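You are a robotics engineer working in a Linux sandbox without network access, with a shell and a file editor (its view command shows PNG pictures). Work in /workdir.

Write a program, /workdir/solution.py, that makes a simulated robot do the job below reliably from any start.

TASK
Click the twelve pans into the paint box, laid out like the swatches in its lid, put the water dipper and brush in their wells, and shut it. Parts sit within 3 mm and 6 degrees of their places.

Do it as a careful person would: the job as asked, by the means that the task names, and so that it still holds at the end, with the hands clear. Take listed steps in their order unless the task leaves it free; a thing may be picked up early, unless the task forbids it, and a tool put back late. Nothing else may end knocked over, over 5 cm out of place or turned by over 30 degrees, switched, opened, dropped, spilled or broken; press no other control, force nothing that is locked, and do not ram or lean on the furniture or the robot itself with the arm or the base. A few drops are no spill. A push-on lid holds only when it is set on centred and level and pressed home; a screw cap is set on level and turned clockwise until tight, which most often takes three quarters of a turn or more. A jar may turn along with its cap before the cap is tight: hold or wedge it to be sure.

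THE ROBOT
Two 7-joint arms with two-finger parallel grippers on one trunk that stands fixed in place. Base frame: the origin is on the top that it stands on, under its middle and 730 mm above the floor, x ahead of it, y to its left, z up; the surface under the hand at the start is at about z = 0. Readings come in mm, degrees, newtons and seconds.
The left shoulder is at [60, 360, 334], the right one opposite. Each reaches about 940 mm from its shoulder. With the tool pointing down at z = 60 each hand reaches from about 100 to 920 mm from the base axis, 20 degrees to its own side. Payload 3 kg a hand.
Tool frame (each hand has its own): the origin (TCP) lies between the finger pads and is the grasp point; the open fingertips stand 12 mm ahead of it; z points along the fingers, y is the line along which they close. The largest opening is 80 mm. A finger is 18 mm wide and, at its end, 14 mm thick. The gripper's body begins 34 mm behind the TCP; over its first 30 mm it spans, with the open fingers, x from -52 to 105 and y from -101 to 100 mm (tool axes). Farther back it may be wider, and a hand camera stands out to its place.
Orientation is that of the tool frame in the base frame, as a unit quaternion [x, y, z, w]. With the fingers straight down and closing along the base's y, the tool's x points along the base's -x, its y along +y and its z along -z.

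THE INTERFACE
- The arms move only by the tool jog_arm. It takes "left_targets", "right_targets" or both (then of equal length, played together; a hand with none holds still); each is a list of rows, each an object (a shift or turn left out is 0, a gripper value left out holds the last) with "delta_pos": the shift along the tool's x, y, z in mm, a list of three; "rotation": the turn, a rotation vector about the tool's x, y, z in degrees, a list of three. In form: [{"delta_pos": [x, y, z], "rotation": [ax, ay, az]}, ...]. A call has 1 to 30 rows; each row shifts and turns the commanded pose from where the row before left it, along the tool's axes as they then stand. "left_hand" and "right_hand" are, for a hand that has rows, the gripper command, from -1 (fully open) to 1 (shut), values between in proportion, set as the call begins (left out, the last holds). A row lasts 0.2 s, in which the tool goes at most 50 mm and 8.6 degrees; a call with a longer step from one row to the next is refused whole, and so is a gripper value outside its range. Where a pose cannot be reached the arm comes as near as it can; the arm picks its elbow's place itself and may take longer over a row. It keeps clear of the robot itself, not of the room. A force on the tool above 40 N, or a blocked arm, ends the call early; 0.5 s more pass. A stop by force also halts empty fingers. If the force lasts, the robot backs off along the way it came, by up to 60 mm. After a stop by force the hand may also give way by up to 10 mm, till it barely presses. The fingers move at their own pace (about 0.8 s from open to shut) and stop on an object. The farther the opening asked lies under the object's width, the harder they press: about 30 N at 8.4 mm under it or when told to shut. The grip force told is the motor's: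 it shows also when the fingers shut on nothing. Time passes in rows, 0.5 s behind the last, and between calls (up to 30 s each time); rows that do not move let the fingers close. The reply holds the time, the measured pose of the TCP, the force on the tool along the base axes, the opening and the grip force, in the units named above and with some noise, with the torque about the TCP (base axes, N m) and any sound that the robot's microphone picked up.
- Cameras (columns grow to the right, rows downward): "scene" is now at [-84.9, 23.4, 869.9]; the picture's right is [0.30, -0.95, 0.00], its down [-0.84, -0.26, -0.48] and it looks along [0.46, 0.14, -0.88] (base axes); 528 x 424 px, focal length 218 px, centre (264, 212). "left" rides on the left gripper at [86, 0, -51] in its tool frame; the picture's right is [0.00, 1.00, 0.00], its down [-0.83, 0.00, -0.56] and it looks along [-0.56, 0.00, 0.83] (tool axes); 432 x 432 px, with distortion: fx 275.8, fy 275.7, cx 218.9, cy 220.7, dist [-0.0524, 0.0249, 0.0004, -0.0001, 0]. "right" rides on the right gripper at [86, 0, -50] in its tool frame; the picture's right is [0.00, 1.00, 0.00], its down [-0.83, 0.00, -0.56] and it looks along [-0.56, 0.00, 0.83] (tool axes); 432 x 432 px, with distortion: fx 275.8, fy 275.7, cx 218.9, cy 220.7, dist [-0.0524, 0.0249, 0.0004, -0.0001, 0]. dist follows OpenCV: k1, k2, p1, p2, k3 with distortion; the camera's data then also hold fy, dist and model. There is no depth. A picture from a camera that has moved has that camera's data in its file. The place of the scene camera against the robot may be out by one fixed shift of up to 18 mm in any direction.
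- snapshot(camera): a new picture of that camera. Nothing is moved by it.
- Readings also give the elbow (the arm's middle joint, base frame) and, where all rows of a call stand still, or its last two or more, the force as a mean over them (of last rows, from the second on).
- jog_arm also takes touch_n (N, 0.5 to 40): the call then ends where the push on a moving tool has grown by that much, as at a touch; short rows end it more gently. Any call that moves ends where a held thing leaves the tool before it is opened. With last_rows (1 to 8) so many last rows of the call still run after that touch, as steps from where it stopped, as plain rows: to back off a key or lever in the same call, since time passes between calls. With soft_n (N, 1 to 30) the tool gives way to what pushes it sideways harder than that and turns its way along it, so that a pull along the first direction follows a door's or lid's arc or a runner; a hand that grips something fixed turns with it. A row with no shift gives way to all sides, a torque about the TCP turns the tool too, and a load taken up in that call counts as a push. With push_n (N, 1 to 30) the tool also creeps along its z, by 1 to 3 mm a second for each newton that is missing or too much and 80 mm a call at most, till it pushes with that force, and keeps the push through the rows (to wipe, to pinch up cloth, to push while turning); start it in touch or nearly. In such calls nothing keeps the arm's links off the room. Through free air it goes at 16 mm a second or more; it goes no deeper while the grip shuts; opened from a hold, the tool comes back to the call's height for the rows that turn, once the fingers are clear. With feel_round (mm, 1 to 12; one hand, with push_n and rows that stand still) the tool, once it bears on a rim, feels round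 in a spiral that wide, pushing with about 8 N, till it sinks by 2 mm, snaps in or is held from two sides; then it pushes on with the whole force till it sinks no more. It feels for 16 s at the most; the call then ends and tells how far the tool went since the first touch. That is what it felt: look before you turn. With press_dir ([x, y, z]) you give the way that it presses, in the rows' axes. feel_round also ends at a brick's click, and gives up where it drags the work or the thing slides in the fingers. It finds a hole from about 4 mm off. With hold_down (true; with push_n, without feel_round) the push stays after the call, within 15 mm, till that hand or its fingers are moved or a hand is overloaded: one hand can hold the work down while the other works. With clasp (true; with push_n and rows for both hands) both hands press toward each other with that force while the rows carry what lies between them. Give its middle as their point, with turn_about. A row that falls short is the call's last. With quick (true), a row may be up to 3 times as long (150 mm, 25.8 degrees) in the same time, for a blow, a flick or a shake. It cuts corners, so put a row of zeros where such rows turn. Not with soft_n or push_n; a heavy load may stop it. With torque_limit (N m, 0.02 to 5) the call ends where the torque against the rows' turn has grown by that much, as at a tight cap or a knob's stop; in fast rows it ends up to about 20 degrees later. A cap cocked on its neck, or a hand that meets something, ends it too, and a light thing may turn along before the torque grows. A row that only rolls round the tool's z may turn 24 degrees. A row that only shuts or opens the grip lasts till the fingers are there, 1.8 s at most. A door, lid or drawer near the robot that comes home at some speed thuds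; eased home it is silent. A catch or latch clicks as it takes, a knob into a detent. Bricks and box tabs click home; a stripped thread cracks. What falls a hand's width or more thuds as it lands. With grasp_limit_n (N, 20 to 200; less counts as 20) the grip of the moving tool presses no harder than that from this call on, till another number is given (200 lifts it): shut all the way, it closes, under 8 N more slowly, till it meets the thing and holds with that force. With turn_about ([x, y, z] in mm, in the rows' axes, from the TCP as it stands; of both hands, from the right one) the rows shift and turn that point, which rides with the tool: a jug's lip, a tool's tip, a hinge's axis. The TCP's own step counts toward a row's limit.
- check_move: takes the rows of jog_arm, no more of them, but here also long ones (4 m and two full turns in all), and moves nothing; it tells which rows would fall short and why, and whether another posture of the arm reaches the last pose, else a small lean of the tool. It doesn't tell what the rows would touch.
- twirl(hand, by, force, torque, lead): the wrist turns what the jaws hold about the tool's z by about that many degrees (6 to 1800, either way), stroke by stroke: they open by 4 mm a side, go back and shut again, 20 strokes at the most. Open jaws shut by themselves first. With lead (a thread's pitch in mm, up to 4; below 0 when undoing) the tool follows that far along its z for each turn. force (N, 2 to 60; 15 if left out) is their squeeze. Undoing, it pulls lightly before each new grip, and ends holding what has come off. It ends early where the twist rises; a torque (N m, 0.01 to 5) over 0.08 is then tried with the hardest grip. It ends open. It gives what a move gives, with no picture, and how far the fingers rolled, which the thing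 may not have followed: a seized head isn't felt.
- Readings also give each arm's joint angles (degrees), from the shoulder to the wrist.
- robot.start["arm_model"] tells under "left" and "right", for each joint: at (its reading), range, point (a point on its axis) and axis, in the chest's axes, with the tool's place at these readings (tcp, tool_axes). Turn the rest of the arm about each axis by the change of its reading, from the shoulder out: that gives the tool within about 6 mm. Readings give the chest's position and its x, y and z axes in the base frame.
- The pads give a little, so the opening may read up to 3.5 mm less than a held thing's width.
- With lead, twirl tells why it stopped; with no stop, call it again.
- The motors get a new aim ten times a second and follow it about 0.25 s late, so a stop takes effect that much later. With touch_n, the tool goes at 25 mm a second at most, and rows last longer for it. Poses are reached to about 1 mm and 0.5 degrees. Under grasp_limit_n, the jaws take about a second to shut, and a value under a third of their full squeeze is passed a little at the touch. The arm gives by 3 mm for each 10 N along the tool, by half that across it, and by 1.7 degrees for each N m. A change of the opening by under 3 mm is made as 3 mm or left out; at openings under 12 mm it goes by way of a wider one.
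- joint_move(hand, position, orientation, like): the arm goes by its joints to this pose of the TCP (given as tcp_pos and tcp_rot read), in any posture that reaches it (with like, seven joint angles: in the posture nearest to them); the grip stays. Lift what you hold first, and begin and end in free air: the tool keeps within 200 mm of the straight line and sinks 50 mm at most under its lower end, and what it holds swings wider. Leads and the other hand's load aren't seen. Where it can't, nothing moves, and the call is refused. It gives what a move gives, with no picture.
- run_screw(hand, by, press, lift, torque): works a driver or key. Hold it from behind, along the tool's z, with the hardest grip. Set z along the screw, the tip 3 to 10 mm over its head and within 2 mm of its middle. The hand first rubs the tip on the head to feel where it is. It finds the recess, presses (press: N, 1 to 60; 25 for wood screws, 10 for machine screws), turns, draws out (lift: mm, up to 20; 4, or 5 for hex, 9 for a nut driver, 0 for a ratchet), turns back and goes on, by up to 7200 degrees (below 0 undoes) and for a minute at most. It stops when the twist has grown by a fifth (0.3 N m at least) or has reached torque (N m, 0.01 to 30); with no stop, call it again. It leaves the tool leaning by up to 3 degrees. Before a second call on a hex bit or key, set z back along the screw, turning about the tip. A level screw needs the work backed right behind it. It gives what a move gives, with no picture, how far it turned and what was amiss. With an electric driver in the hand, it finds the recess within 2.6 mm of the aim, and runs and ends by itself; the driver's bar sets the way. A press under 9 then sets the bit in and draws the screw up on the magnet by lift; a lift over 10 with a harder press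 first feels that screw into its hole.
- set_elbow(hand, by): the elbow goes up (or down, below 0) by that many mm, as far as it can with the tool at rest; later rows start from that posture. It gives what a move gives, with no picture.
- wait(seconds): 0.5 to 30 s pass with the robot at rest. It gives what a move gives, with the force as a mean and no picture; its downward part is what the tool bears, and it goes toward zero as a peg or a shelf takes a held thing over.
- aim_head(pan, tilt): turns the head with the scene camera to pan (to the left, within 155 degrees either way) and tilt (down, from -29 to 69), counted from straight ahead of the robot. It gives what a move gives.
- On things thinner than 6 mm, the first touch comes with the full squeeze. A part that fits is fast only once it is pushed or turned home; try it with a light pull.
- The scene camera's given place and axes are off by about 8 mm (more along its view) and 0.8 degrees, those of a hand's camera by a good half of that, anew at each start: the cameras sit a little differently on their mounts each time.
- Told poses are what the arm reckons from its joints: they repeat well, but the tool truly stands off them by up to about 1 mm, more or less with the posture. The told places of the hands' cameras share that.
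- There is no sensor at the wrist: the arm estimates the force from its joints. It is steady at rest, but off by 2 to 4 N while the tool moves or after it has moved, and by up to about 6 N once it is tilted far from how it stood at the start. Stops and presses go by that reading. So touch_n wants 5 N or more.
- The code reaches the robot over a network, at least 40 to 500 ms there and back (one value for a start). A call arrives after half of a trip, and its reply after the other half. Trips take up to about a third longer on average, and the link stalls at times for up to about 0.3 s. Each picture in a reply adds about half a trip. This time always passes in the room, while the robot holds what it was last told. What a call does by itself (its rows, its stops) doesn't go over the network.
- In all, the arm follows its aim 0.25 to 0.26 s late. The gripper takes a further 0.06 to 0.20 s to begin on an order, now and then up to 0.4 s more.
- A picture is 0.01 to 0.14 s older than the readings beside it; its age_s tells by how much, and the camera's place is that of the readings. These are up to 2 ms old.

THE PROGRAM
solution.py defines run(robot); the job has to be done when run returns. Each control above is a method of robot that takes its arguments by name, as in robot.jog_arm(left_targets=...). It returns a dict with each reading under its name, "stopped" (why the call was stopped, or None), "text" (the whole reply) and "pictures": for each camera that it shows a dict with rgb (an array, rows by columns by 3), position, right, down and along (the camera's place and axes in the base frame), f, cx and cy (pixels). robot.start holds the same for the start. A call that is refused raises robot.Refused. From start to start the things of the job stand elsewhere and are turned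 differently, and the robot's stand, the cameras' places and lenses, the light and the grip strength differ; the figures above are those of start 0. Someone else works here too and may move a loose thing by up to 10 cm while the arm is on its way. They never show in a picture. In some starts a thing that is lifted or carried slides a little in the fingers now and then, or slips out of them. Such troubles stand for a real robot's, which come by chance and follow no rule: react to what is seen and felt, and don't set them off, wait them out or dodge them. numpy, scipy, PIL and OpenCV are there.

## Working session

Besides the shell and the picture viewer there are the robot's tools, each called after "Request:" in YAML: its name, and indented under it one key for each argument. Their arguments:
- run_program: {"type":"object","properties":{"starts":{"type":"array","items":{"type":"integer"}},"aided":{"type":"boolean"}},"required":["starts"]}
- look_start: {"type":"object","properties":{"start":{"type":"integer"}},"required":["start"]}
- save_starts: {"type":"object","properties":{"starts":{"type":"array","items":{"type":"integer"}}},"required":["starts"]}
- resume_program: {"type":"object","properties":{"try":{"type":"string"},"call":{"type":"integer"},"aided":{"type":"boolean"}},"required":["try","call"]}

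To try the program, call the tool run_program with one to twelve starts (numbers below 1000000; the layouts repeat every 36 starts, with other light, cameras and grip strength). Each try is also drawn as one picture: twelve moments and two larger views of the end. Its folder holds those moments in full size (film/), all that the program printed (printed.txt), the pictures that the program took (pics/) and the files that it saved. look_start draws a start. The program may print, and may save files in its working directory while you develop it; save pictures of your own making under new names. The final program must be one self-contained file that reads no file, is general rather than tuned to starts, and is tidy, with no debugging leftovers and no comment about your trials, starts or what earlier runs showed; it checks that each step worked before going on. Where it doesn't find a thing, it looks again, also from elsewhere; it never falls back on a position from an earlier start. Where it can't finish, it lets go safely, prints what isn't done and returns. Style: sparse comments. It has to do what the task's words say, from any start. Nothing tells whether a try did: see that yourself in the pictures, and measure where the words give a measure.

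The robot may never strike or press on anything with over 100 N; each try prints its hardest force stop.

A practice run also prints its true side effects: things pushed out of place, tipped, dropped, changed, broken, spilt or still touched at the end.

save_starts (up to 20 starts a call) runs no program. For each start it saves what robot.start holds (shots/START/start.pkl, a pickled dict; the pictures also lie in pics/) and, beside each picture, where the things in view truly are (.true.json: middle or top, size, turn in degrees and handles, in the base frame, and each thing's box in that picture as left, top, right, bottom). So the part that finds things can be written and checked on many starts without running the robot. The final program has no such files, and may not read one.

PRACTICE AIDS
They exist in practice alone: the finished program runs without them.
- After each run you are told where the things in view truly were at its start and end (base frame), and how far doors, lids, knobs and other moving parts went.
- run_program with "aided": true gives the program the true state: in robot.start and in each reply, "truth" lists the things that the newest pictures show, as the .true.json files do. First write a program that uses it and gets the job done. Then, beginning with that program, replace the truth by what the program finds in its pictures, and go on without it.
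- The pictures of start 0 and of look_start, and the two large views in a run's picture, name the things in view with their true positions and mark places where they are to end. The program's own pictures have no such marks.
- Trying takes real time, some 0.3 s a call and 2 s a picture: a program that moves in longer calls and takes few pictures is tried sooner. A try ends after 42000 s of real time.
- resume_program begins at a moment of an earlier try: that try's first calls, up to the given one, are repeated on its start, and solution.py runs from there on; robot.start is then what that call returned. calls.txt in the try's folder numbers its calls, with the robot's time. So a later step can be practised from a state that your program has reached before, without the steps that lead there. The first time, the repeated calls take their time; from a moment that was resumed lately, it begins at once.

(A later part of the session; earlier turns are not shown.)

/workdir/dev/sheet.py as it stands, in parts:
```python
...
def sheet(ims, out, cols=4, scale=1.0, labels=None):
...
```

```bash
cd /workdir && cat src/c_vision.py
```

```text
# Pictures

def sample(image, uv, interpolation=cv2.INTER_LINEAR):
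    flat = uv.reshape(len(uv), -1, 2).astype(np.float32)
    out = cv2.remap(image, flat, None, interpolation, borderMode=cv2.BORDER_REPLICATE)
    return out.reshape(uv.shape[:-1] + image.shape[2:])


def told_pose(picture):
    axes = np.array([picture['right'], picture['down'], picture['along']]).T
    return pose(Rotation.from_matrix(axes).as_matrix(), picture['position'])


class Camera:
    """The left hand's camera, with the correction to where it is said to sit."""

    def __init__(self, robot, arm):
        self.robot, self.arm = robot, arm
        self.correction = np.eye(4)
        self.mounts = [inv(arm.tool) @ told_pose(robot.start['pictures']['left'])]

    @property
    def mount(self):
        mean = np.mean(self.mounts, axis=0)
        return pose(Rotation.from_matrix(mean[:3, :3]).as_matrix(), mean[:3, 3]) @ self.correction

    def shoot(self):
        self.arm.take_reply(self.robot.wait(seconds=0.5))
        picture = self.robot.snapshot(camera='left')['pictures']['left']
        self.mounts.append(inv(self.arm.tool) @ told_pose(picture))
        return View(picture, self, self.arm.opening)


class View:
    def __init__(self, picture, camera, opening):
        self.told, self.opening = told_pose(picture), opening
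        self.focal = np.array([picture['f'], picture.get('fy', picture['f'])])
        self.centre = np.array([picture['cx'], picture['cy']])
        self.dist = np.array(picture.get('dist', np.zeros(5)), float)
        self.rgb = cv2.GaussianBlur(picture['rgb'].astype(np.float32), (0, 0), 0.5)
        self.size = np.array(self.rgb.shape[1::-1])
        self.grey = self.rgb @ np.float32([0.3, 0.6, 0.1])
        r, g, b = np.moveaxis(self.rgb, 2, 0)
        self.red = np.clip((r - g - 0.8 * np.abs(g - b)) / (r + g + b + 30), 0, 0.25) * 400
        self.place(camera)

    def place(self, camera):
        self.pose = self.told @ camera.correction
        self.eye = self.pose[:3, 3]
        self.tool = self.pose @ inv(camera.mount)
        self.free = ~self.covered(placed(finger_blocks(self.opening), self.tool), 4)

    def local(self, points):
        return (points - self.eye) @ self.pose[:3, :3]

    def project(self, points):
        c = self.local(np.asarray(points, float))
        x, y = np.moveaxis(np.clip(c[..., :2] / np.maximum(c[..., 2:], 1.0), -3, 3), -1, 0)
        k1, k2, p1, p2, k3 = self.dist
        r2 = np.minimum(x * x + y * y, 1.6)
        gain = 1 + r2 * (k1 + r2 * (k2 + r2 * k3))
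        return np.stack([x * gain + 2 * p1 * x * y + p2 * (r2 + 2 * x * x),
                         y * gain + 2 * p2 * x * y + p1 * (r2 + 2 * y * y)], -1) * self.focal + self.centre

    def on_plane(self, uv, height):
        xy = (np.asarray(uv, float).reshape(-1, 1, 2) - self.centre) / self.focal
        xy = cv2.undistortPoints(xy, np.eye(3), self.dist)[:, 0]
        rays = np.c_[xy, np.ones(len(xy))] @ self.pose[:3, :3].T
        return self.eye + rays * (height - self.eye[2]) / np.minimum(rays[:, 2:], -0.05)

    def covered(self, blocks, grow):
        mask = np.zeros(self.grey.shape, np.uint8)
        for b in blocks:
            ends = corners(b)
            points = np.linspace(ends[:, None], ends[None], 7).reshape(-1, 3)
            points = points[self.local(points)[:, 2] > 15]
            if len(points) > 2:
                cv2.fillConvexPoly(mask, cv2.convexHull(np.round(self.project(points)).astype(np.int32)), 1)
        return cv2.dilate(mask, np.ones((2 * grow + 1,) * 2, np.uint8)) > 0

    def inside(self, uv, border=3):
        return ((uv > border) & (uv < self.size - 1 - border)).all(-1)

    def shows(self, uv, border=3):
        u, v = np.moveaxis(np.clip(np.round(uv).astype(int), 0, self.size - 1), -1, 0)
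        return self.inside(uv, border) & self.free[v, u]

    def across(self, points, tangents, normals):
        """Edge points in the picture, with directions along the edge and toward its normal."""
        uv = self.project(points)
        along = unit(self.project(points + 0.3 * tangents) - uv)
        out = along[..., ::-1] * (1, -1)
        side = dot(self.project(points + 0.3 * normals) - uv, out)
        return uv, along, out * np.where(side < 0, -1, 1)[..., None]

    def pull(self, points, out):
        """Pixels moved along `out` for each mm that the points move."""
        c = self.local(points)
        scaled = out * self.focal / c[:, 2:]
        return np.c_[scaled, -dot(scaled, c[:, :2]) / c[:, 2]] @ self.pose[:3, :3].T


def steps(image, uv, along, out, offsets, width=1.0):
    """The rise of the image across each edge point, at each offset from it."""
    line = uv[:, None] + offsets[..., None] * out[:, None]
    spread = line[:, :, None] + np.arange(-2.0, 2.1)[:, None] * along[:, None, None]
    half = out[:, None, None] * width / 2
    return (sample(image, spread + half, cv2.INTER_CUBIC) - sample(image, spread - half, cv2.INTER_CUBIC)).mean(2)


def peaks(response, offsets):
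    """Place and height of each row's peak; height 0 where it lies at the row's end."""
    k = response.argmax(1)
    inner = np.clip(k, 1, len(offsets) - 2)
    a, b, c = (response[np.arange(len(k)), inner + d] for d in (-1, 0, 1))
    fine = np.clip(0.5 * (a - c) / np.minimum(a - 2 * b + c, -1e-6), -1, 1)
    return offsets[inner] + fine * (offsets[1] - offsets[0]), np.where(k == inner, b, 0)


def search_offsets(span):
    return np.linspace(-span, span, 2 * int(min(3 * span, span + 8)) + 1)


def jacobian(pull, points, T):
    """Pixels moved for each component of a twist in the frame T."""
    R = T[:3, :3]
    return np.c_[pull @ R, np.radians(np.cross(points - T[:3, 3], pull)) @ R]


def robust_step(J, misses, scale, prior_weights, prior_misses):
    x = np.zeros(J.shape[1])
    for shrink in (3.0, 2.0, 1.0, 1.0):
        weighted = J / (1 + ((misses - J @ x) / (scale * shrink)) ** 2)[:, None]
        x = np.linalg.solve(weighted.T @ J + np.diag(prior_weights),
                            weighted.T @ misses + prior_weights * prior_misses)
    return x


def plan_view(views, channel, height, low, high, cell):
    """The mean of a channel on a level plane, and where it was seen; rows are x, columns y."""
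    x, y = np.meshgrid(*(np.arange(a, b, cell) for a, b in zip(low, high)), indexing='ij')
    points = np.stack([x, y, np.full(x.shape, height)], -1)
    total, count = np.zeros(x.shape), np.zeros(x.shape)
    for view in views:
        uv = view.project(points)
        weight = view.shows(uv) / (1 + (norm(points[..., :2] - view.eye[:2]) / 150) ** 2)
        total += weight * sample(channel(view), uv)
        count += weight
    return (total / np.maximum(count, 1e-6)).astype(np.float32), count > 0


def best_frames(image, half, bands, yaws, low, cell):
    """For each yaw, the best (score, x, y, yaw) of a rectangle's outline with weighted bands."""
    n = int((norm(half) + 16) / cell)
    padded = np.pad(image, n)
    x, y = np.mgrid[-n:n + 1, -n:n + 1] * cell
    found = []
    for yaw in yaws:
        c, s = np.cos(np.radians(yaw)), np.sin(np.radians(yaw))
        beyond = np.maximum(np.abs(c * x + s * y) - half[0], np.abs(c * y - s * x) - half[1])
        kernel = np.zeros(x.shape, np.float32)
        for start, end, weight in bands:
            band = np.clip(np.minimum(beyond - start, end - beyond) / cell + 0.5, 0, 1)
            kernel += weight * band / band.sum()
        _, score, _, (j, i) = cv2.minMaxLoc(cv2.matchTemplate(padded, kernel, cv2.TM_CCORR))
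        found.append((score, low[0] + i * cell, low[1] + j * cell, yaw))
    return sorted(found, reverse=True)


def find_board(views):
    def green(view):
        return np.clip((view.rgb[..., 1] - view.rgb[..., 0]) / (view.grey + 10) * 12, -1, 1)

    low, cell = (-60, -280), 2.0
    image, _ = plan_view(views, green, BOARD_HEIGHT, low, (1080, 480), cell)
    bands = ((-10, 0, 1.0), (0, 10, -1.0))
    _, x, y, yaw = best_frames(image, BOARD_HALF, bands, np.arange(-12, 12.1, 1.0), low, cell)[0]
    return pose(turn(EZ, yaw), (x, y, BOARD_HEIGHT))


# The box

def outline(centre, half, step=4.0):
    """Points and outward normals round a rectangle on the deck."""
    rows = []
    for k, sign in itertools.product((0, 1), (-1, 1)):
        out, along = sign * np.eye(3)[k], np.eye(3)[1 - k]
        reach = half[1 - k] - 2.5
        for t in np.linspace(-reach, reach, int(2 * reach / step) + 2):
            rows.append([np.r_[centre, 0] + out * half[k] + along * t, out])
    return np.array(rows)


RING = turn(EZ, np.arange(0, 360, 10)) @ EX
RIM_EDGES = outline((0, 0), DECK_HALF)
WELL_EDGES = np.concatenate(
    [outline(well, WELL_HALF) for well in WELLS] + [outline(GROOVE, GROOVE_HALF)]
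    + [np.stack([np.r_[DIPPER_WELL, 0] + DIPPER_WELL_RADIUS * RING, RING], 1)])


def box_edges(view, box, span, occluders):
    """Measure the deck's edges: points, pulls, misses in pixels, and which ones were looked for."""
    edges = RIM_EDGES if span > 5 else np.concatenate([RIM_EDGES, WELL_EDGES])
    rim = np.arange(len(edges)) < len(RIM_EDGES)
    points, normals = apply(box, edges[:, 0]), edges[:, 1] @ box[:3, :3].T
    uv, along, out = view.across(points, np.cross(box[:3, 2], normals), normals)
    use = view.shows(uv) & (rim | (dot(view.eye - points, normals) > 0))
    use &= ~hidden(view.eye, points, occluders, 1.0)
    if not use.any():
        return np.zeros((0, 3)), np.zeros((0, 3)), np.zeros(0), rim[use]
    offsets = search_offsets(span)
    if span > 5:
        response = steps(view.red, uv[use], along[use], out[use], offsets, 3.0)
        response *= steps(view.grey, uv[use], along[use], out[use], offsets, 3.0) < -5
    else:
        response = steps(view.grey, uv[use], along[use], out[use], offsets)
        response[rim[use]] *= -1
    miss, strength = peaks(response, offsets)
    return points[use], view.pull(points[use], out[use]), np.where(strength > 4, miss, np.nan), rim[use]


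def fit_box(views, box, spans, occluders=(), tilt_weight=0.3):
    """Refine the box's pose; also tell the share of its rim and of its wells that matches."""
    guess = box
    for span in spans:
        J, misses = [], []
        for view in views:
            points, pull, miss, _ = box_edges(view, box, span, occluders)
            J.append(jacobian(pull, points, box)[np.isfinite(miss)])
            misses.append(miss[np.isfinite(miss)])
        weights = np.array([0.01, 0.01, 0.3 * tilt_weight, tilt_weight, tilt_weight, 0.01]) * span
        box = box @ twist(robust_step(np.concatenate(J), np.concatenate(misses), span / 5,
                                      weights, untwist(inv(box) @ guess)))
    measured = [box_edges(view, box, 3.0, occluders) for view in views]
    hit = np.concatenate([np.abs(np.nan_to_num(m[2], nan=9)) < 0.9 for m in measured])
    rim = np.concatenate([m[3] for m in measured])
    return box, min((hit[part].sum() + 2) / (part.sum() + 8) for part in (rim, ~rim))


def find_box(views, contents=()):
    """Search the views for the box: (pose, match)."""
    low, cell = (60, -200), 2.0
    image, _ = plan_view(views, lambda view: view.red, 20.0, low, (950, 460), cell)
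    bands = ((-5, 1, 1.0), (-14, -6, -1.0), (3, 9, -0.3))
    best, tried = (None, 0.0), []
    for _, x, y, yaw in best_frames(image, BOX_HALF, bands, np.arange(0, 180, 3.0), low, cell):
        if any(np.hypot(x - a, y - b) < 25 and abs((yaw - c + 90) % 180 - 90) < 8 for a, b, c in tried):
            continue
        tried.append((x, y, yaw))
        for flip in (0, 180):
            box = pose(turn(EZ, yaw + flip), (x, y, 20.0))
            view = max(views, key=lambda v: v.shows(v.project(apply(box, RIM_EDGES[:, 0]))).sum())
            inside = placed(contents, box) if len(contents) else ()
            best = max(best, fit_box([view], box, (12, 8, 6, 3, 2, 2), inside), key=lambda f: f[1])
        if len(tried) == 4:
            break
    return best


def calibrate(camera, views, box):
    """Fit the box and the camera's seat on the hand together."""
    for span in (14, 10, 6, 4, 3, 2, 2, 1.5):
        J, misses = [], []
        for i, view in enumerate(views):
            points, pull, miss, _ = box_edges(view, box, span, ())
            seat = -jacobian(pull, points, view.pose)
            own = np.zeros((len(points), len(views), 6))
            own[:, i] = seat
            J.append(np.c_[jacobian(pull, points, box), seat, own.reshape(len(points), 6 * len(views))][np.isfinite(miss)])
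            misses.append(miss[np.isfinite(miss)])
        weights = np.r_[np.full(12, 0.01), np.tile([10, 10, 10, 300, 300, 300], len(views))]
        x = robust_step(np.concatenate(J), np.concatenate(misses), span / 5, weights, 0)
        box, camera.correction = box @ twist(x[:6]), camera.correction @ twist(x[6:12])
        for view in views:
            view.place(camera)
    return box
```

```bash
cd /workdir && cat dev/collect.py dev/hook.py dev/sheet.py; ls runs/009_start0 runs/009_start15; head -c 3000 runs/009_start15/printed.txt
```

```text
class Job:
    def __init__(self, robot):
        self.robot=robot; self.box=None; self.board=None
        self.arm=Arm(robot,self.obstacles); self.camera=Camera(robot,self.arm)
    def obstacles(self):
        out=[block((-300,-600,-50),(1300,700,30))]
        if self.box is None: out.append(block((250,-150,0),(800,450,100)))
        else: out+= [base_block(self.box), lid_block(self.box)]
        b=self.board if self.board is not None else pose(p=(500,60,8))
        out.append(block((-270,-305,-20),(270,0,0), b@pose(turn(EX,-60),(0,-175,-8))))
        return np.array(out)
    def look(self, target, distance, toward=EZ, roll=None):
        goals,costs=[],[]
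        for lean,heading in [(0,0)]+[(l,h) for l in (15,30,45) for h in range(0,360,45)]:
            way=swing(EZ,toward)@turn(EZ,heading)@turn(EY,lean)@EZ
            for r in range(0,360,30):
                for k,off in ((1,0),(1.35,0),(1,20)):
                    R=swing(EZ,way)@turn(EZ,r)@DOWN@turn(EX,-off)
                    goals.append(pose(R,target+way*distance*k)@inv(self.camera.mount))
                    costs.append(lean/3+(k-1)*20+off/8+(0 if roll is None else abs((r-roll+180)%360-180)/5))
        if not self.arm.go_to_any(np.array(goals),costs): print('no look',target); return None
        v=self.camera.shoot(); print('look',len(REC.log)-1,np.round(target),np.round(v.eye-target),self.arm.joints,self.arm.reading['t']); return v
def run(robot):
    park_right_arm(robot)
    j=Job(robot)
    views=[j.look(np.array([x,y,0.]),290) for x,y in [(200,230),(400,270),(600,270),(800,250),(800,10),(600,10),(400,10),(190,20)]]
    views=[v for v in views if v]
    j.box,m=find_box(views); print('box',untwist(j.box).round(1),m)
    c=j.box[:3,3]
    cal=[j.look(c,190,EZ,r) for r in (0,120,240)]+[j.look(c,170,turn(EZ,h)@turn(EY,35)@EZ,h-90) for h in (0,120,240)]
    j.box=calibrate(j.camera,cal,j.box); print('box',untwist(j.box).round(2),untwist(j.camera.correction).round(2),[round(fit_box([v],j.box,())[1],2) for v in cal], j.camera.mount[:3,3])
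    for v in views: v.place(j.camera)
    j.board=find_board(views); print('board',untwist(j.board))
    tr={}
    for l in REC.log:
        if isinstance(l[2],dict):
            for t in l[2].get('truth',[]): tr[t['name']]=t
    for n,t in sorted(tr.items(),key=lambda a:a[1]['centre'][0]):
        if 'pan' in n or 'dip' in n or 'brush' in n:
            c=np.array(t['centre']); print(n,t['centre'],t['yaw'],t['tilt'])
            j.look(c,140 if 'brush' not in n else 170)
            G=np.array([backed(pose(turn(EZ,t['yaw']+f+m)@turn(EY,p)@DOWN,c),45) for f in (0,180) for m in (0,-30,30,90) for p in (0,-20,20,-40,40)])
            j.arm.grip(46)
            if j.arm.go_to_any(G,[abs(m)+abs(p)/2 for f in (0,180) for m in (0,-30,30,90) for p in (0,-20,20,-40,40)],1): j.camera.shoot()
            j.arm.grip(80)


import pickle as _pk, time as _tm, gzip as _gz
class _Rec:
    def __init__(s, r):
        s._r=r; s.start=r.start; s.Refused=r.Refused; s.log=[('start',{},r.start)]; s.truth=r.start.get('truth'); s.n=0
    def __getattr__(s, name):
        f=getattr(s._r,name)
        def call(**kw):
            try: out=f(**kw)
            except s.Refused as e:
                s.log.append((name,kw,str(e))); print('   REFUSED',len(s.log)-1,name,str(e)[:150]); raise
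            s.log.append((name,kw,out)); s.truth=out.get('truth',s.truth)
            ex=[x[:170] for x in out['text'].split('\n') if not x.startswith(('left_','right_','t:','chest','head','taken','left joints','right joints','every row')) and 'changed by as much' not in x]
            if ex: print('   call',len(s.log)-1,name,ex)
            return out
        return call
_run=run
def run(robot):
    r=_Rec(robot); t=_tm.process_time(); globals()['REC']=r
    try: _run(r)
    finally:
        _pk.dump(r.log,open('log.pkl','wb'))
        print('cpu %.0f s, %d calls, %d pictures'%(_tm.process_time()-t,len(r.log),sum(l[0]=='snapshot' for l in r.log)))
import pickle,sys,cv2,numpy as np
def sheet(ims, out, cols=4, scale=1.0, labels=None):
    H=max(i.shape[0] for i in ims); W=max(i.shape[1] for i in ims)
    o=[]
    for k,i in enumerate(ims):
        c=np.zeros((H,W,3),np.uint8); c[:i.shape[0],:i.shape[1]]=i if i.ndim==3 else i[:,:,None]
        if scale!=1: c=cv2.resize(c,None,fx=scale,fy=scale,interpolation=cv2.INTER_CUBIC if scale>1 else cv2.INTER_AREA)
        if labels: cv2.putText(c,str(labels[k]),(3,13),0,0.45,(0,0,0),3); cv2.putText(c,str(labels[k]),(3,13),0,0.45,(255,255,0),1)
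        o.append(c)
    while len(o)%cols: o.append(np.zeros_like(o[0]))
    cv2.imwrite(out,np.vstack([np.hstack(o[i:i+cols]) for i in range(0,len(o),cols)])[:,:,::-1])
if __name__=='__main__':
    S=pickle.load(open(sys.argv[1]+'/shots.pkl','rb'))
    idx=eval(sys.argv[2]); cols=int(sys.argv[3]); sc=float(sys.argv[4])
    sheet([S[i]['pictures'][S[i]['cam']]['rgb'] for i in idx], sys.argv[5] if len(sys.argv)>5 else 'v/a.png', cols, sc, [f"{i} {S[i]['tag']}" for i in idx])
runs/009_start0:
calls.txt
film
film.png
log.pkl
pics
printed.txt
solution.py

runs/009_start15:
calls.txt
film
film.png
log.pkl
pics
printed.txt
solution.py
look 4 [200. 230.   0.] [ -0.  -0. 290.] [ 32.8 -20.7   4.9 160.4   5.8  74.3   3.4] 7.0
look 7 [400. 270.   0.] [  0.   0. 290.] [ 22.5   5.2  -3.2 131.4  -5.8  77.   -7.8] 10.3
look 10 [600. 270.   0.] [ -0.  -0. 290.] [ 21.8  28.8  -2.2  97.3 -20.5  81.7 -32.1] 13.9
look 13 [800. 250.   0.] [  0.   0. 290.] [ 26.1  38.5 -10.5  87.2 -34.5  52.5 -80.9] 17.8
look 16 [800.  10.   0.] [ -0.   0. 290.] [ 39.9  46.6 -10.4  75.  -31.7  47.4 -96.6] 20.7
look 19 [600.  10.   0.] [  0.  -0. 290.] [ 50.9  31.   -6.9  96.5 -32.4  66.  -58.3] 24.2
look 22 [400.  10.   0.] [  0.  -0. 290.] [ 55.6  21.3   0.4 108.8 -18.8  80.  -25.6] 27.6
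look 25 [190.  20.   0.] [ -0.   0. 290.] [ 64.    6.7  11.4 129.6  -9.7  77.3  -9.3] 30.9
box [556.3 206.7  24.2  -2.6   1.1  36.7] 0.959731543624161
look 28 [556. 207.  24.] [ -0.   1. 190.] [  0.7  16.    4.7 133.5  54.7  41.7  49.6] 35.9
look 31 [556. 207.  24.] [  0.   0. 190.] [ 24.6  11.1  -2.1 141.9 -80.5  26.4 -53.2] 41.7
look 34 [556. 207.  24.] [  0.  -0. 190.] [19.9 38.1  0.4 92.8 -5.8 83.  -7.3] 46.0
look 37 [556. 207.  24.] [ 58.  -0. 160.] [  9.3  65.1   3.9  54.7   7.2 113.5  12.3] 49.7
look 42 [556. 207.  24.] [-20.  57. 159.] [  0.3  13.    3.7 144.9  82.3  30.   47.8] 57.2
look 47 [556. 207.  24.] [-49. -84. 139.] [ 59.9  31.4 -17.3 124.5 -51.1  52.8 -34. ] 65.0
box [559.84 208.13  19.62  -2.63   0.94  36.49] [2.81 1.39 4.27 0.21 0.12 0.22] [np.float64(0.87), np.float64(0.92), np.float64(0.96), np.float64(0.96), np.float64(0.95), np.float64(0.96)] [ 84.45919816   3.51371193 -47.90401357]
board [550.  10.   8.   0.   0.   0.]
purple paint pan [175.0, 218.0, 7.0] -72.0 0
look 52 [175. 218.   7.] [ -0.   0. 140.] [ 48.4   5.1   6.2 163.5  -4.7  45.3  -0.7] 71.1
red paint pan [242.0, 91.0, 15.0] -69.0 0
look 59 [242.  91.  15.] [ -0.  -0. 140.] [ 44.1  17.8   4.8 139.3  11.4  55.9  10.1] 79.4
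teal paint pan [312.0, 64.0, 15.0] -153.0 0
look 71 [312.  64.  15.] [ -0.   1. 140.] [ 38.7  25.5   6.2 125.7   6.7  61.9  10. ] 93.7
water dipper [317.0, -93.0, 17.0] -156.0 0
look 83 [317. -93.  17.] [ -0.   0. 140.] [ 32.6  28.5  15.8 124.4  39.2  43.2  44.5] 108.7
orange paint pan [320.0, 295.0, 7.0] 148.0 0
look 95 [320. 295.   7.] [ -0.   1. 140.] [ 43.2   6.9  -9.7 161.5 -43.   40.6 -16.4] 124.6
black paint pan [390.0, 78.0, 15.0] 173.0 0
look 107 [390.  78.  15.] [ -0.  -1. 141.] [ 27.   28.4   4.7 120.5  17.1  61.9  19.7] 146.6
yellow paint pan [489.0, 55.0, 15.0] -22.0 0
look 119 [489.  55.  15.] [ -1.   0. 140.] [ 15.1  35.    9.5 110.4  25.4  58.7  36. ] 161.3
brown paint pan [730.0, 189.0, 11.0] 75.0 56
look 131 [730. 189.  11.] [  0.   0. 140.] [ 30.8  57.1  -8.4  71.3 -24.7  69.5 -52. ] 176.3
blue paint pan [749.0, 258.0, 7.0] -88.0 0
look 143 [749. 258.   7.] [ -0.  -0. 140.] [ 27.6  55.7 -11.7  75.6 -24.6  64.1 -56.1] 190.6
green paint pan [753.0, 121.0, 15.0] 96.0 0
look 155 [753. 121.  15.] [ -0.   0. 139.] [ 37.1  52.7 -11.1  81.4 -32.4  51.7 -67.9] 204.4
pink paint pan [770.0, 326.0, 7.0] 70.0 0
look
```

```bash
cd /workdir && tail -c +3000 runs/009_start15/printed.txt; echo ------; grep -v '^look' runs/009_start0/printed.txt; head -60 runs/009_start15/calls.txt | tail -30
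cat > dev/lg.py <<'E'
import pickle,sys,numpy as np
sys.path.insert(0,'/workdir/dev')
from sheet import sheet
def load(run): return pickle.load(open(f'/workdir/runs/{run}/log.pkl','rb'))
if __name__=='__main__':
    L=load(sys.argv[1]); snaps=[i for i,l in enumerate(L) if l[0]=='snapshot']
    idx=eval(sys.argv[2]); cols=int(sys.argv[3]); sc=float(sys.argv[4])
    sheet([list(L[i][2]['pictures'].values())[0]['rgb'] for i in idx], sys.argv[5] if len(sys.argv)>5 else 'v/a.png', cols, sc, idx)
E
python3 dev/lg.py 009_start15 'snaps[:16]' 4 1 v/a.png; python3 dev/lg.py 009_start15 'snaps[16:]' 5 0.8 v/b.png
```

```text
k 167 [770. 326.   7.] [  0.  -0. 140.] [ 23.3  56.1 -13.9  76.  -24.3  60.4 -61.1] 217.6
watercolor brush [835.0, -37.0, 14.0] 54.0 0
look 178 [835. -37.  14.] [  0.   0. 170.] [  36.5   59.2  -10.9   72.1  -23.5   21.9 -126.7] 230.8
beige paint pan [840.0, 101.0, 15.0] -96.0 0
look 189 [840. 101.  15.] [ -0.   0. 140.] [ 34.8  58.1 -15.7  76.5 -30.2  31.4 -97.5] 243.4
gray paint pan [904.0, 183.0, 12.0] -71.0 31
look 201 [904. 183.  12.] [ -0.   0. 140.] [  24.1   65.   -12.8   64.4  -27.8   32.  -107.5] 258.1
cpu 7 s, 209 calls, 41 pictures
------
box [441.9 225.6  17.   -2.    0.6  39.5] 0.9302325581395349
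box [441.73 217.22  19.13  -2.56   0.74  39.55] [-4.24  1.83 -1.68 -0.43 -0.66 -0.07] [np.float64(0.92), np.float64(0.94), np.float64(0.91), np.float64(0.96), np.float64(0.88), np.float64(0.85)] [ 87.4363062   -3.67460613 -53.10540653]
board [452.  10.   8.   0.   0.   0.]
purple paint pan [85.0, 193.0, 10.0] -91.0 90
teal paint pan [113.0, 97.0, 15.0] -111.0 0
water dipper [148.0, -27.0, 17.0] 91.0 0
orange paint pan [199.0, 102.0, 15.0] 10.0 0
red paint pan [222.0, 334.0, 7.0] -132.0 0
yellow paint pan [290.0, 146.0, 15.0] 162.0 0
black paint pan [476.0, 56.0, 15.0] -20.0 0
pink paint pan [603.0, 298.0, 7.0] -158.0 0
green paint pan [615.0, 198.0, 7.0] 86.0 0
brown paint pan [625.0, 151.0, 15.0] -27.0 0
blue paint pan [627.0, 251.0, 7.0] 180.0 0
watercolor brush [724.0, -17.0, 14.0] 162.0 0
gray paint pan [725.0, 311.0, 7.0] -67.0 0
beige paint pan [812.0, 299.0, 7.0] 156.0 0
cpu 7 s, 198 calls, 40 pictures
31 41.9 s snapshot
32 44.9 s joint_move
33 46.0 s wait
34 46.2 s snapshot
35 48.5 s joint_move
36 49.7 s wait
37 49.9 s snapshot
38 51.2 s jog_arm
39 55.1 s joint_move
40 56.0 s jog_arm
41 57.2 s wait
42 57.5 s snapshot
43 58.8 s jog_arm
44 62.7 s joint_move
45 63.8 s jog_arm
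46 65.0 s wait
47 65.3 s snapshot
48 67.0 s jog_arm
49 69.0 s joint_move
50 69.9 s jog_arm
51 71.1 s wait
52 71.3 s snapshot
53 72.9 s jog_arm
54 74.7 s jog_arm
55 75.8 s jog_arm
56 77.3 s joint_move
57 78.2 s jog_arm
58 79.4 s wait
59 79.6 s snapshot
60 81.2 s jog_arm
```

View /workdir/v/a.png

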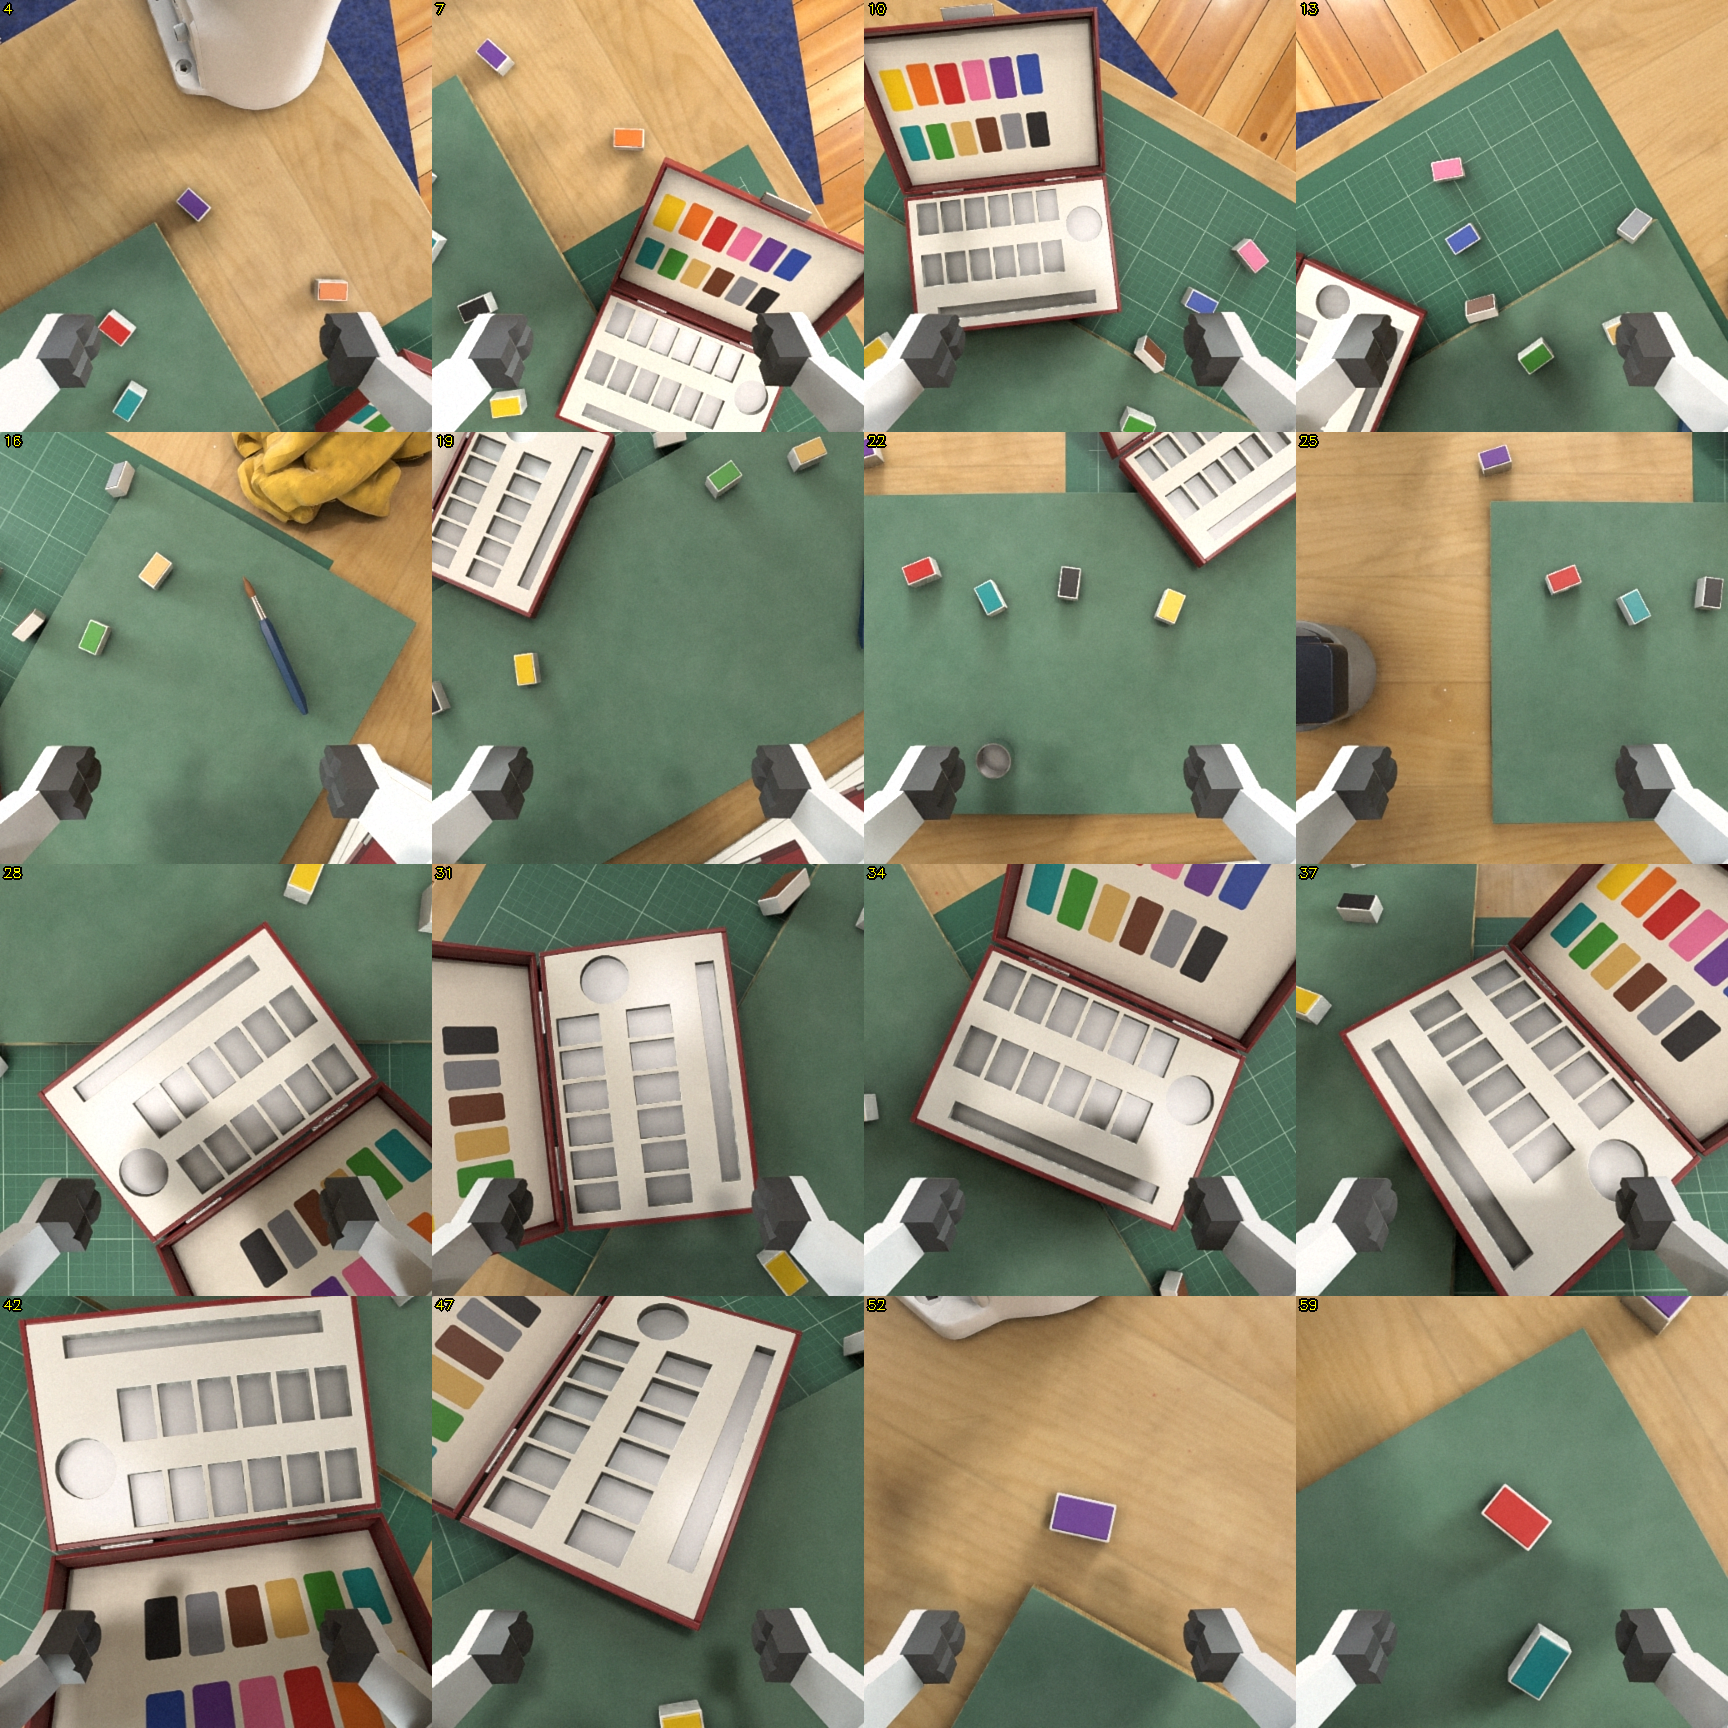

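View /workdir/v/b.png

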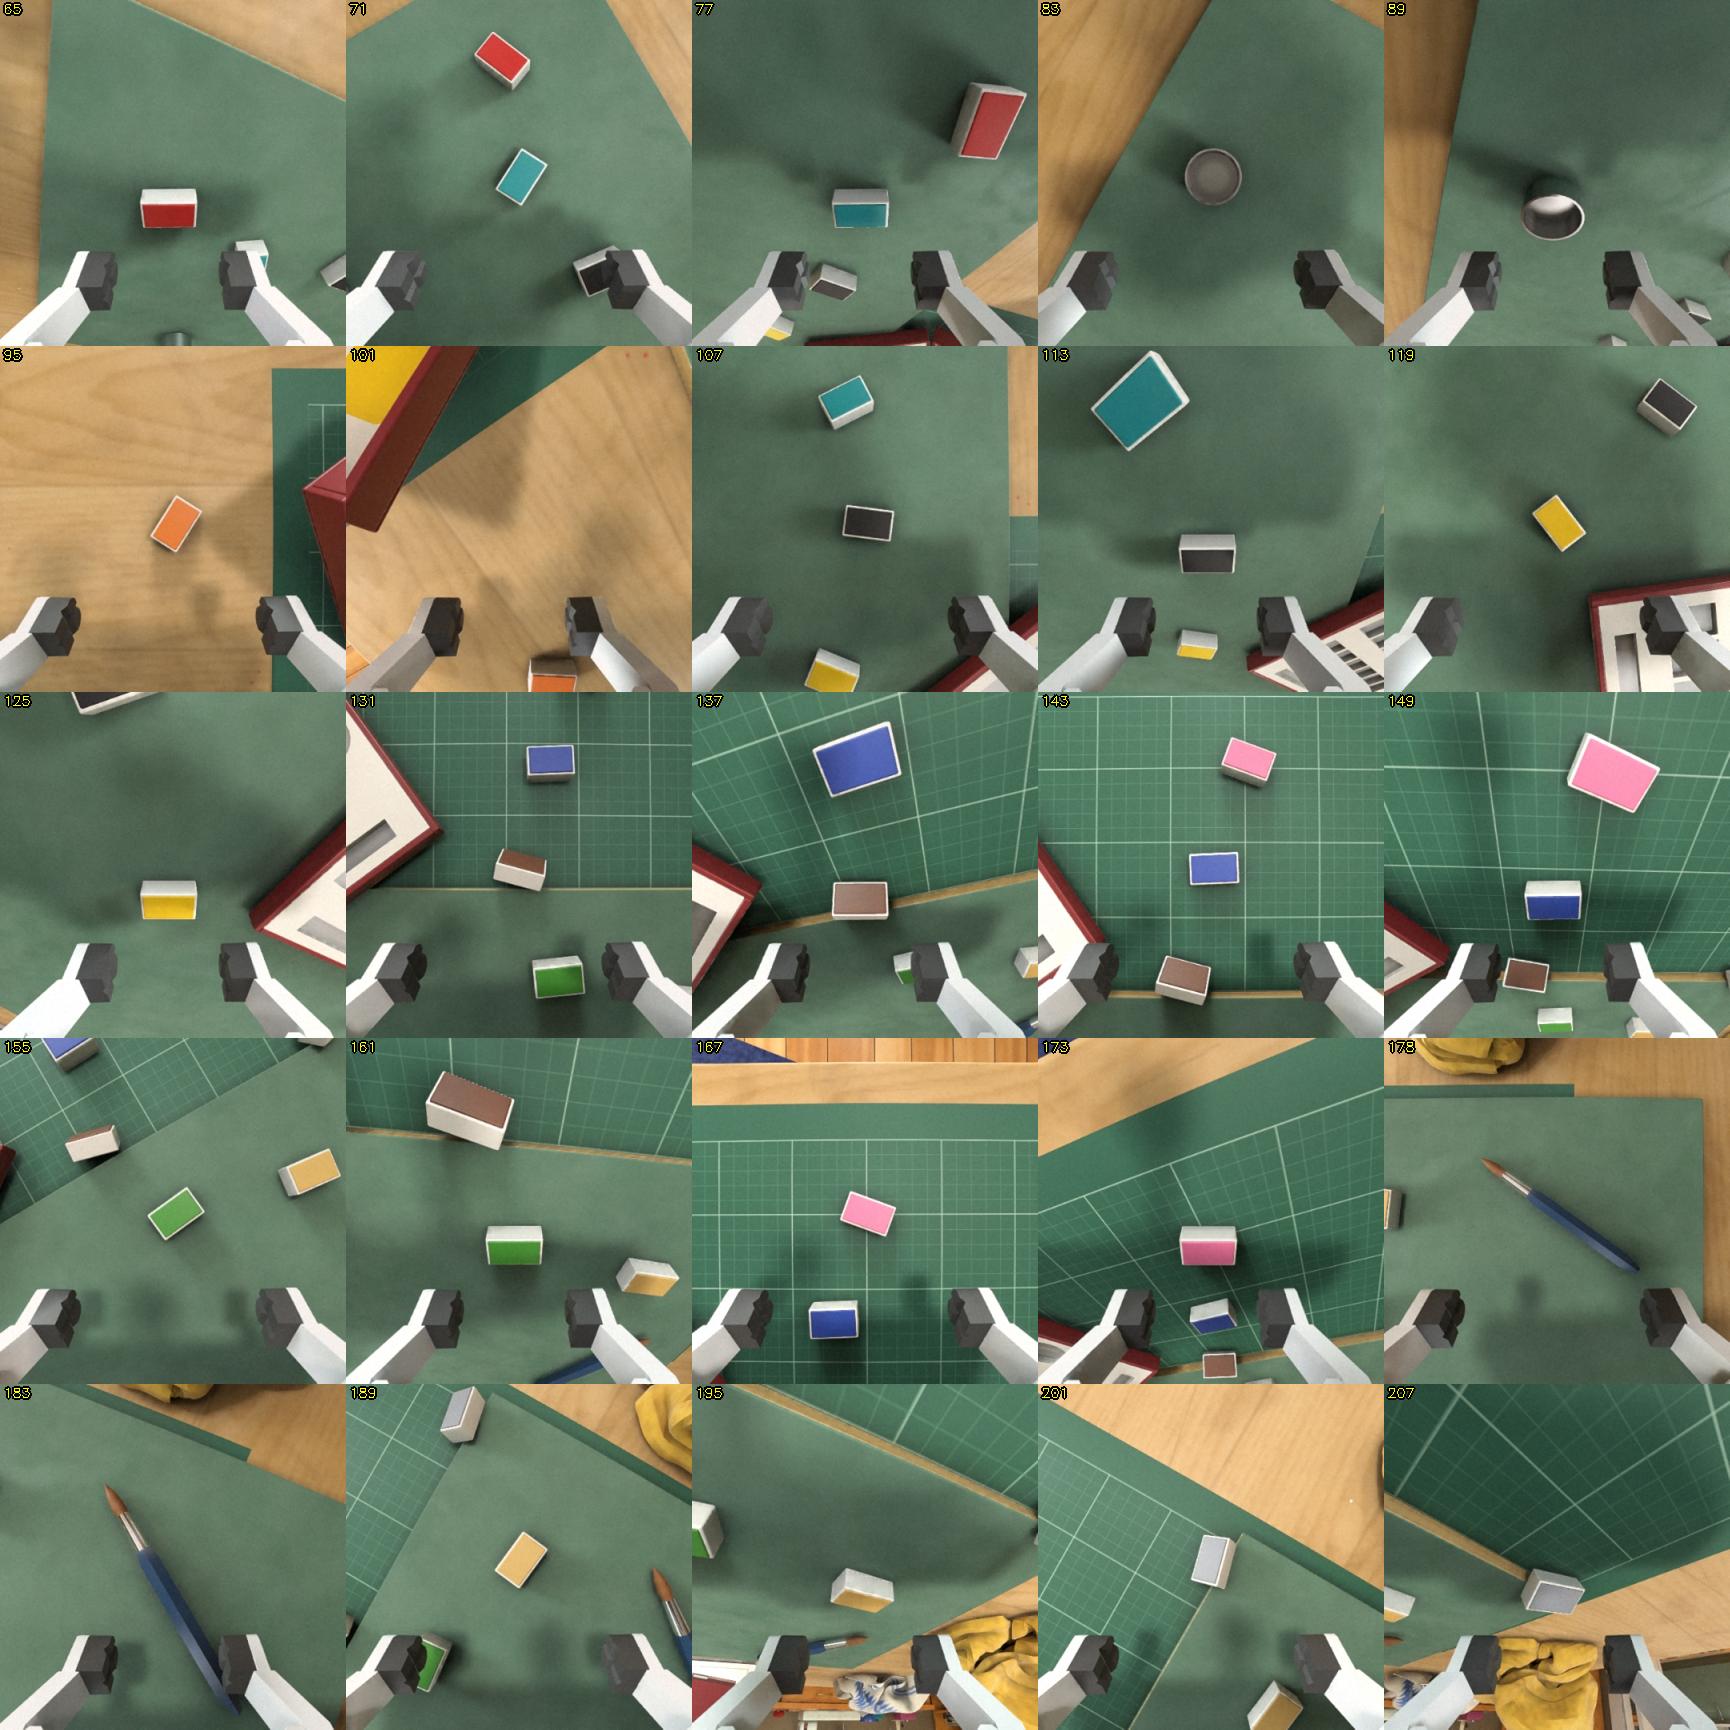

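```bash
cd /workdir && python3 dev/lg.py 009_start0 'snaps[:8]+snaps[14:]' 6 0.7 v/a.png; python3 - <<'E'
import sys; sys.path.insert(0,'dev')
from lg import *
L=load('009_start0')
print(L[4][2]['truth'][0]); print([ (t['name']) for t in L[4][2]['truth']]); print(L[4][2].keys()); print(L[3][2]['text'])
for t in L[7][2]['truth']: print(t)
E
```

```text
{'name': 'paint box', 'centre': [441.0, 216.0, 12.0], 'size': [200.0, 135.0, 14.0], 'yaw': 39.0, 'tilt': 3, 'foot_top_z': [0.0, 24.0]}
['paint box', 'water dipper', 'watercolor brush', 'yellow paint pan', 'orange paint pan', 'red paint pan', 'purple paint pan', 'blue paint pan', 'teal paint pan', 'green paint pan', 'beige paint pan', 'brown paint pan', 'black paint pan', 'paint box lid', 'green project board']
dict_keys(['stopped', 'text', 'taken', 'truth', 'pictures'])
t: 7.9
left_tcp_pos: [238.0, 207.0, 197.9]
left_tcp_rot: [0.246, 0.923, 0.074, -0.285]
left_wrist_force: [0.1, 1.1, 2.2]
left_mean force: [0.1, 1.06, 2.05]
left_wrist_torque: [0.11, 0.09, -0.18]
left_opening: 80.1
left_gripper_force: 0.1
left_joint angles: [32.9, -20.6, 4.7, 160.4, 5.9, 74.3, 3.6]
left_elbow: [28.0, 373.0, 658.9]
right_tcp_pos: [380.5, -439.3, 520.7]
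right_tcp_rot: [0.0, 1.0, 0.0, 0.0]
right_wrist_force: [-0.8, -1.4, -1.6]
right_mean force: [-0.73, -1.42, -1.52]
right_wrist_torque: [0.43, -0.33, -0.26]
right_opening: 80.1
right_gripper_force: 0.1
right_joint angles: [11.8, -42.1, -16.4, 127.1, -10.9, 93.7, -1.2]
right_elbow: [-84.9, -414.0, 621.9]
chest position: [0.0, -0.2, 334.0]
chest axes: [[1.0, 0.0, 0.0], [0.0, 1.0, 0.0], [0.0, 0.0, 1.0]]
head pan, tilt: [17.3, 61.4]
{'name': 'paint box', 'centre': [441.0, 216.0, 12.0], 'size': [200.0, 135.0, 14.0], 'yaw': 39.0, 'tilt': 3, 'foot_top_z': [0.0, 24.0]}
{'name': 'water dipper', 'centre': [148.0, -27.0, 17.0], 'size': [34.0, 34.0, 17.0], 'yaw': 91.0, 'tilt': 0, 'foot_top_z': [8.0, 25.0]}
{'name': 'watercolor brush', 'centre': [724.0, -17.0, 14.0], 'size': [150.0, 13.0, 11.0], 'yaw': 162.0, 'tilt': 0, 'foot_top_z': [8.0, 19.0]}
{'name': 'yellow paint pan', 'centre': [290.0, 146.0, 15.0], 'size': [19.0, 30.0, 13.0], 'yaw': 162.0, 'tilt': 0, 'foot_top_z': [8.0, 21.0]}
{'name': 'orange paint pan', 'centre': [199.0, 102.0, 15.0], 'size': [19.0, 30.0, 13.0], 'yaw': 10.0, 'tilt': 0, 'foot_top_z': [8.0, 21.0]}
{'name': 'red paint pan', 'centre': [222.0, 334.0, 7.0], 'size': [19.0, 30.0, 13.0], 'yaw': -132.0, 'tilt': 0, 'foot_top_z': [0.0, 13.0]}
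{'name': 'pink paint pan', 'centre': [603.0, 298.0, 7.0], 'size': [19.0, 30.0, 13.0], 'yaw': -158.0, 'tilt': 0, 'foot_top_z': [0.0, 13.0]}
{'name': 'purple paint pan', 'centre': [85.0, 193.0, 10.0], 'size': [19.0, 30.0, 13.0], 'yaw': -91.0, 'tilt': 90, 'foot_top_z': [0.0, 19.0]}
{'name': 'blue paint pan', 'centre': [627.0, 251.0, 7.0], 'size': [19.0, 30.0, 13.0], 'yaw': 180.0, 'tilt': 0, 'foot_top_z': [0.0, 13.0]}
{'name': 'teal paint pan', 'centre': [113.0, 97.0, 15.0], 'size': [19.0, 30.0, 13.0], 'yaw': -111.0, 'tilt': 0, 'foot_top_z': [8.0, 21.0]}
{'name': 'green paint pan', 'centre': [615.0, 198.0, 7.0], 'size': [19.0, 30.0, 13.0], 'yaw': 86.0, 'tilt': 0, 'foot_top_z': [0.0, 13.0]}
{'name': 'beige paint pan', 'centre': [812.0, 299.0, 7.0], 'size': [19.0, 30.0, 13.0], 'yaw': 156.0, 'tilt': 0, 'foot_top_z': [0.0, 13.0]}
{'name': 'brown paint pan', 'centre': [625.0, 151.0, 15.0], 'size': [19.0, 30.0, 13.0], 'yaw': -27.0, 'tilt': 0, 'foot_top_z': [8.0, 21.0]}
{'name': 'black paint pan', 'centre': [476.0, 56.0, 15.0], 'size': [19.0, 30.0, 13.0], 'yaw': -20.0, 'tilt': 0, 'foot_top_z': [8.0, 21.0]}
{'name': 'paint box lid', 'centre': [355.0, 322.0, 38.0], 'handles': [[318.0, 369.0, 78.0]], 'moves': 'turns', 'axis': [-0.77, -0.64, 0.03], 'pivot': [398.0, 269.0, 17.0], 'now': 150.0, 'shut_open': [0.0, 150.0]}
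{'name': 'green project board', 'centre': [450.0, 10.0, 4.0], 'size': [760.0, 330.0, 8.0], 'yaw': -180.0, 'tilt': 0, 'foot_top_z': [0.0, 8.0]}
```

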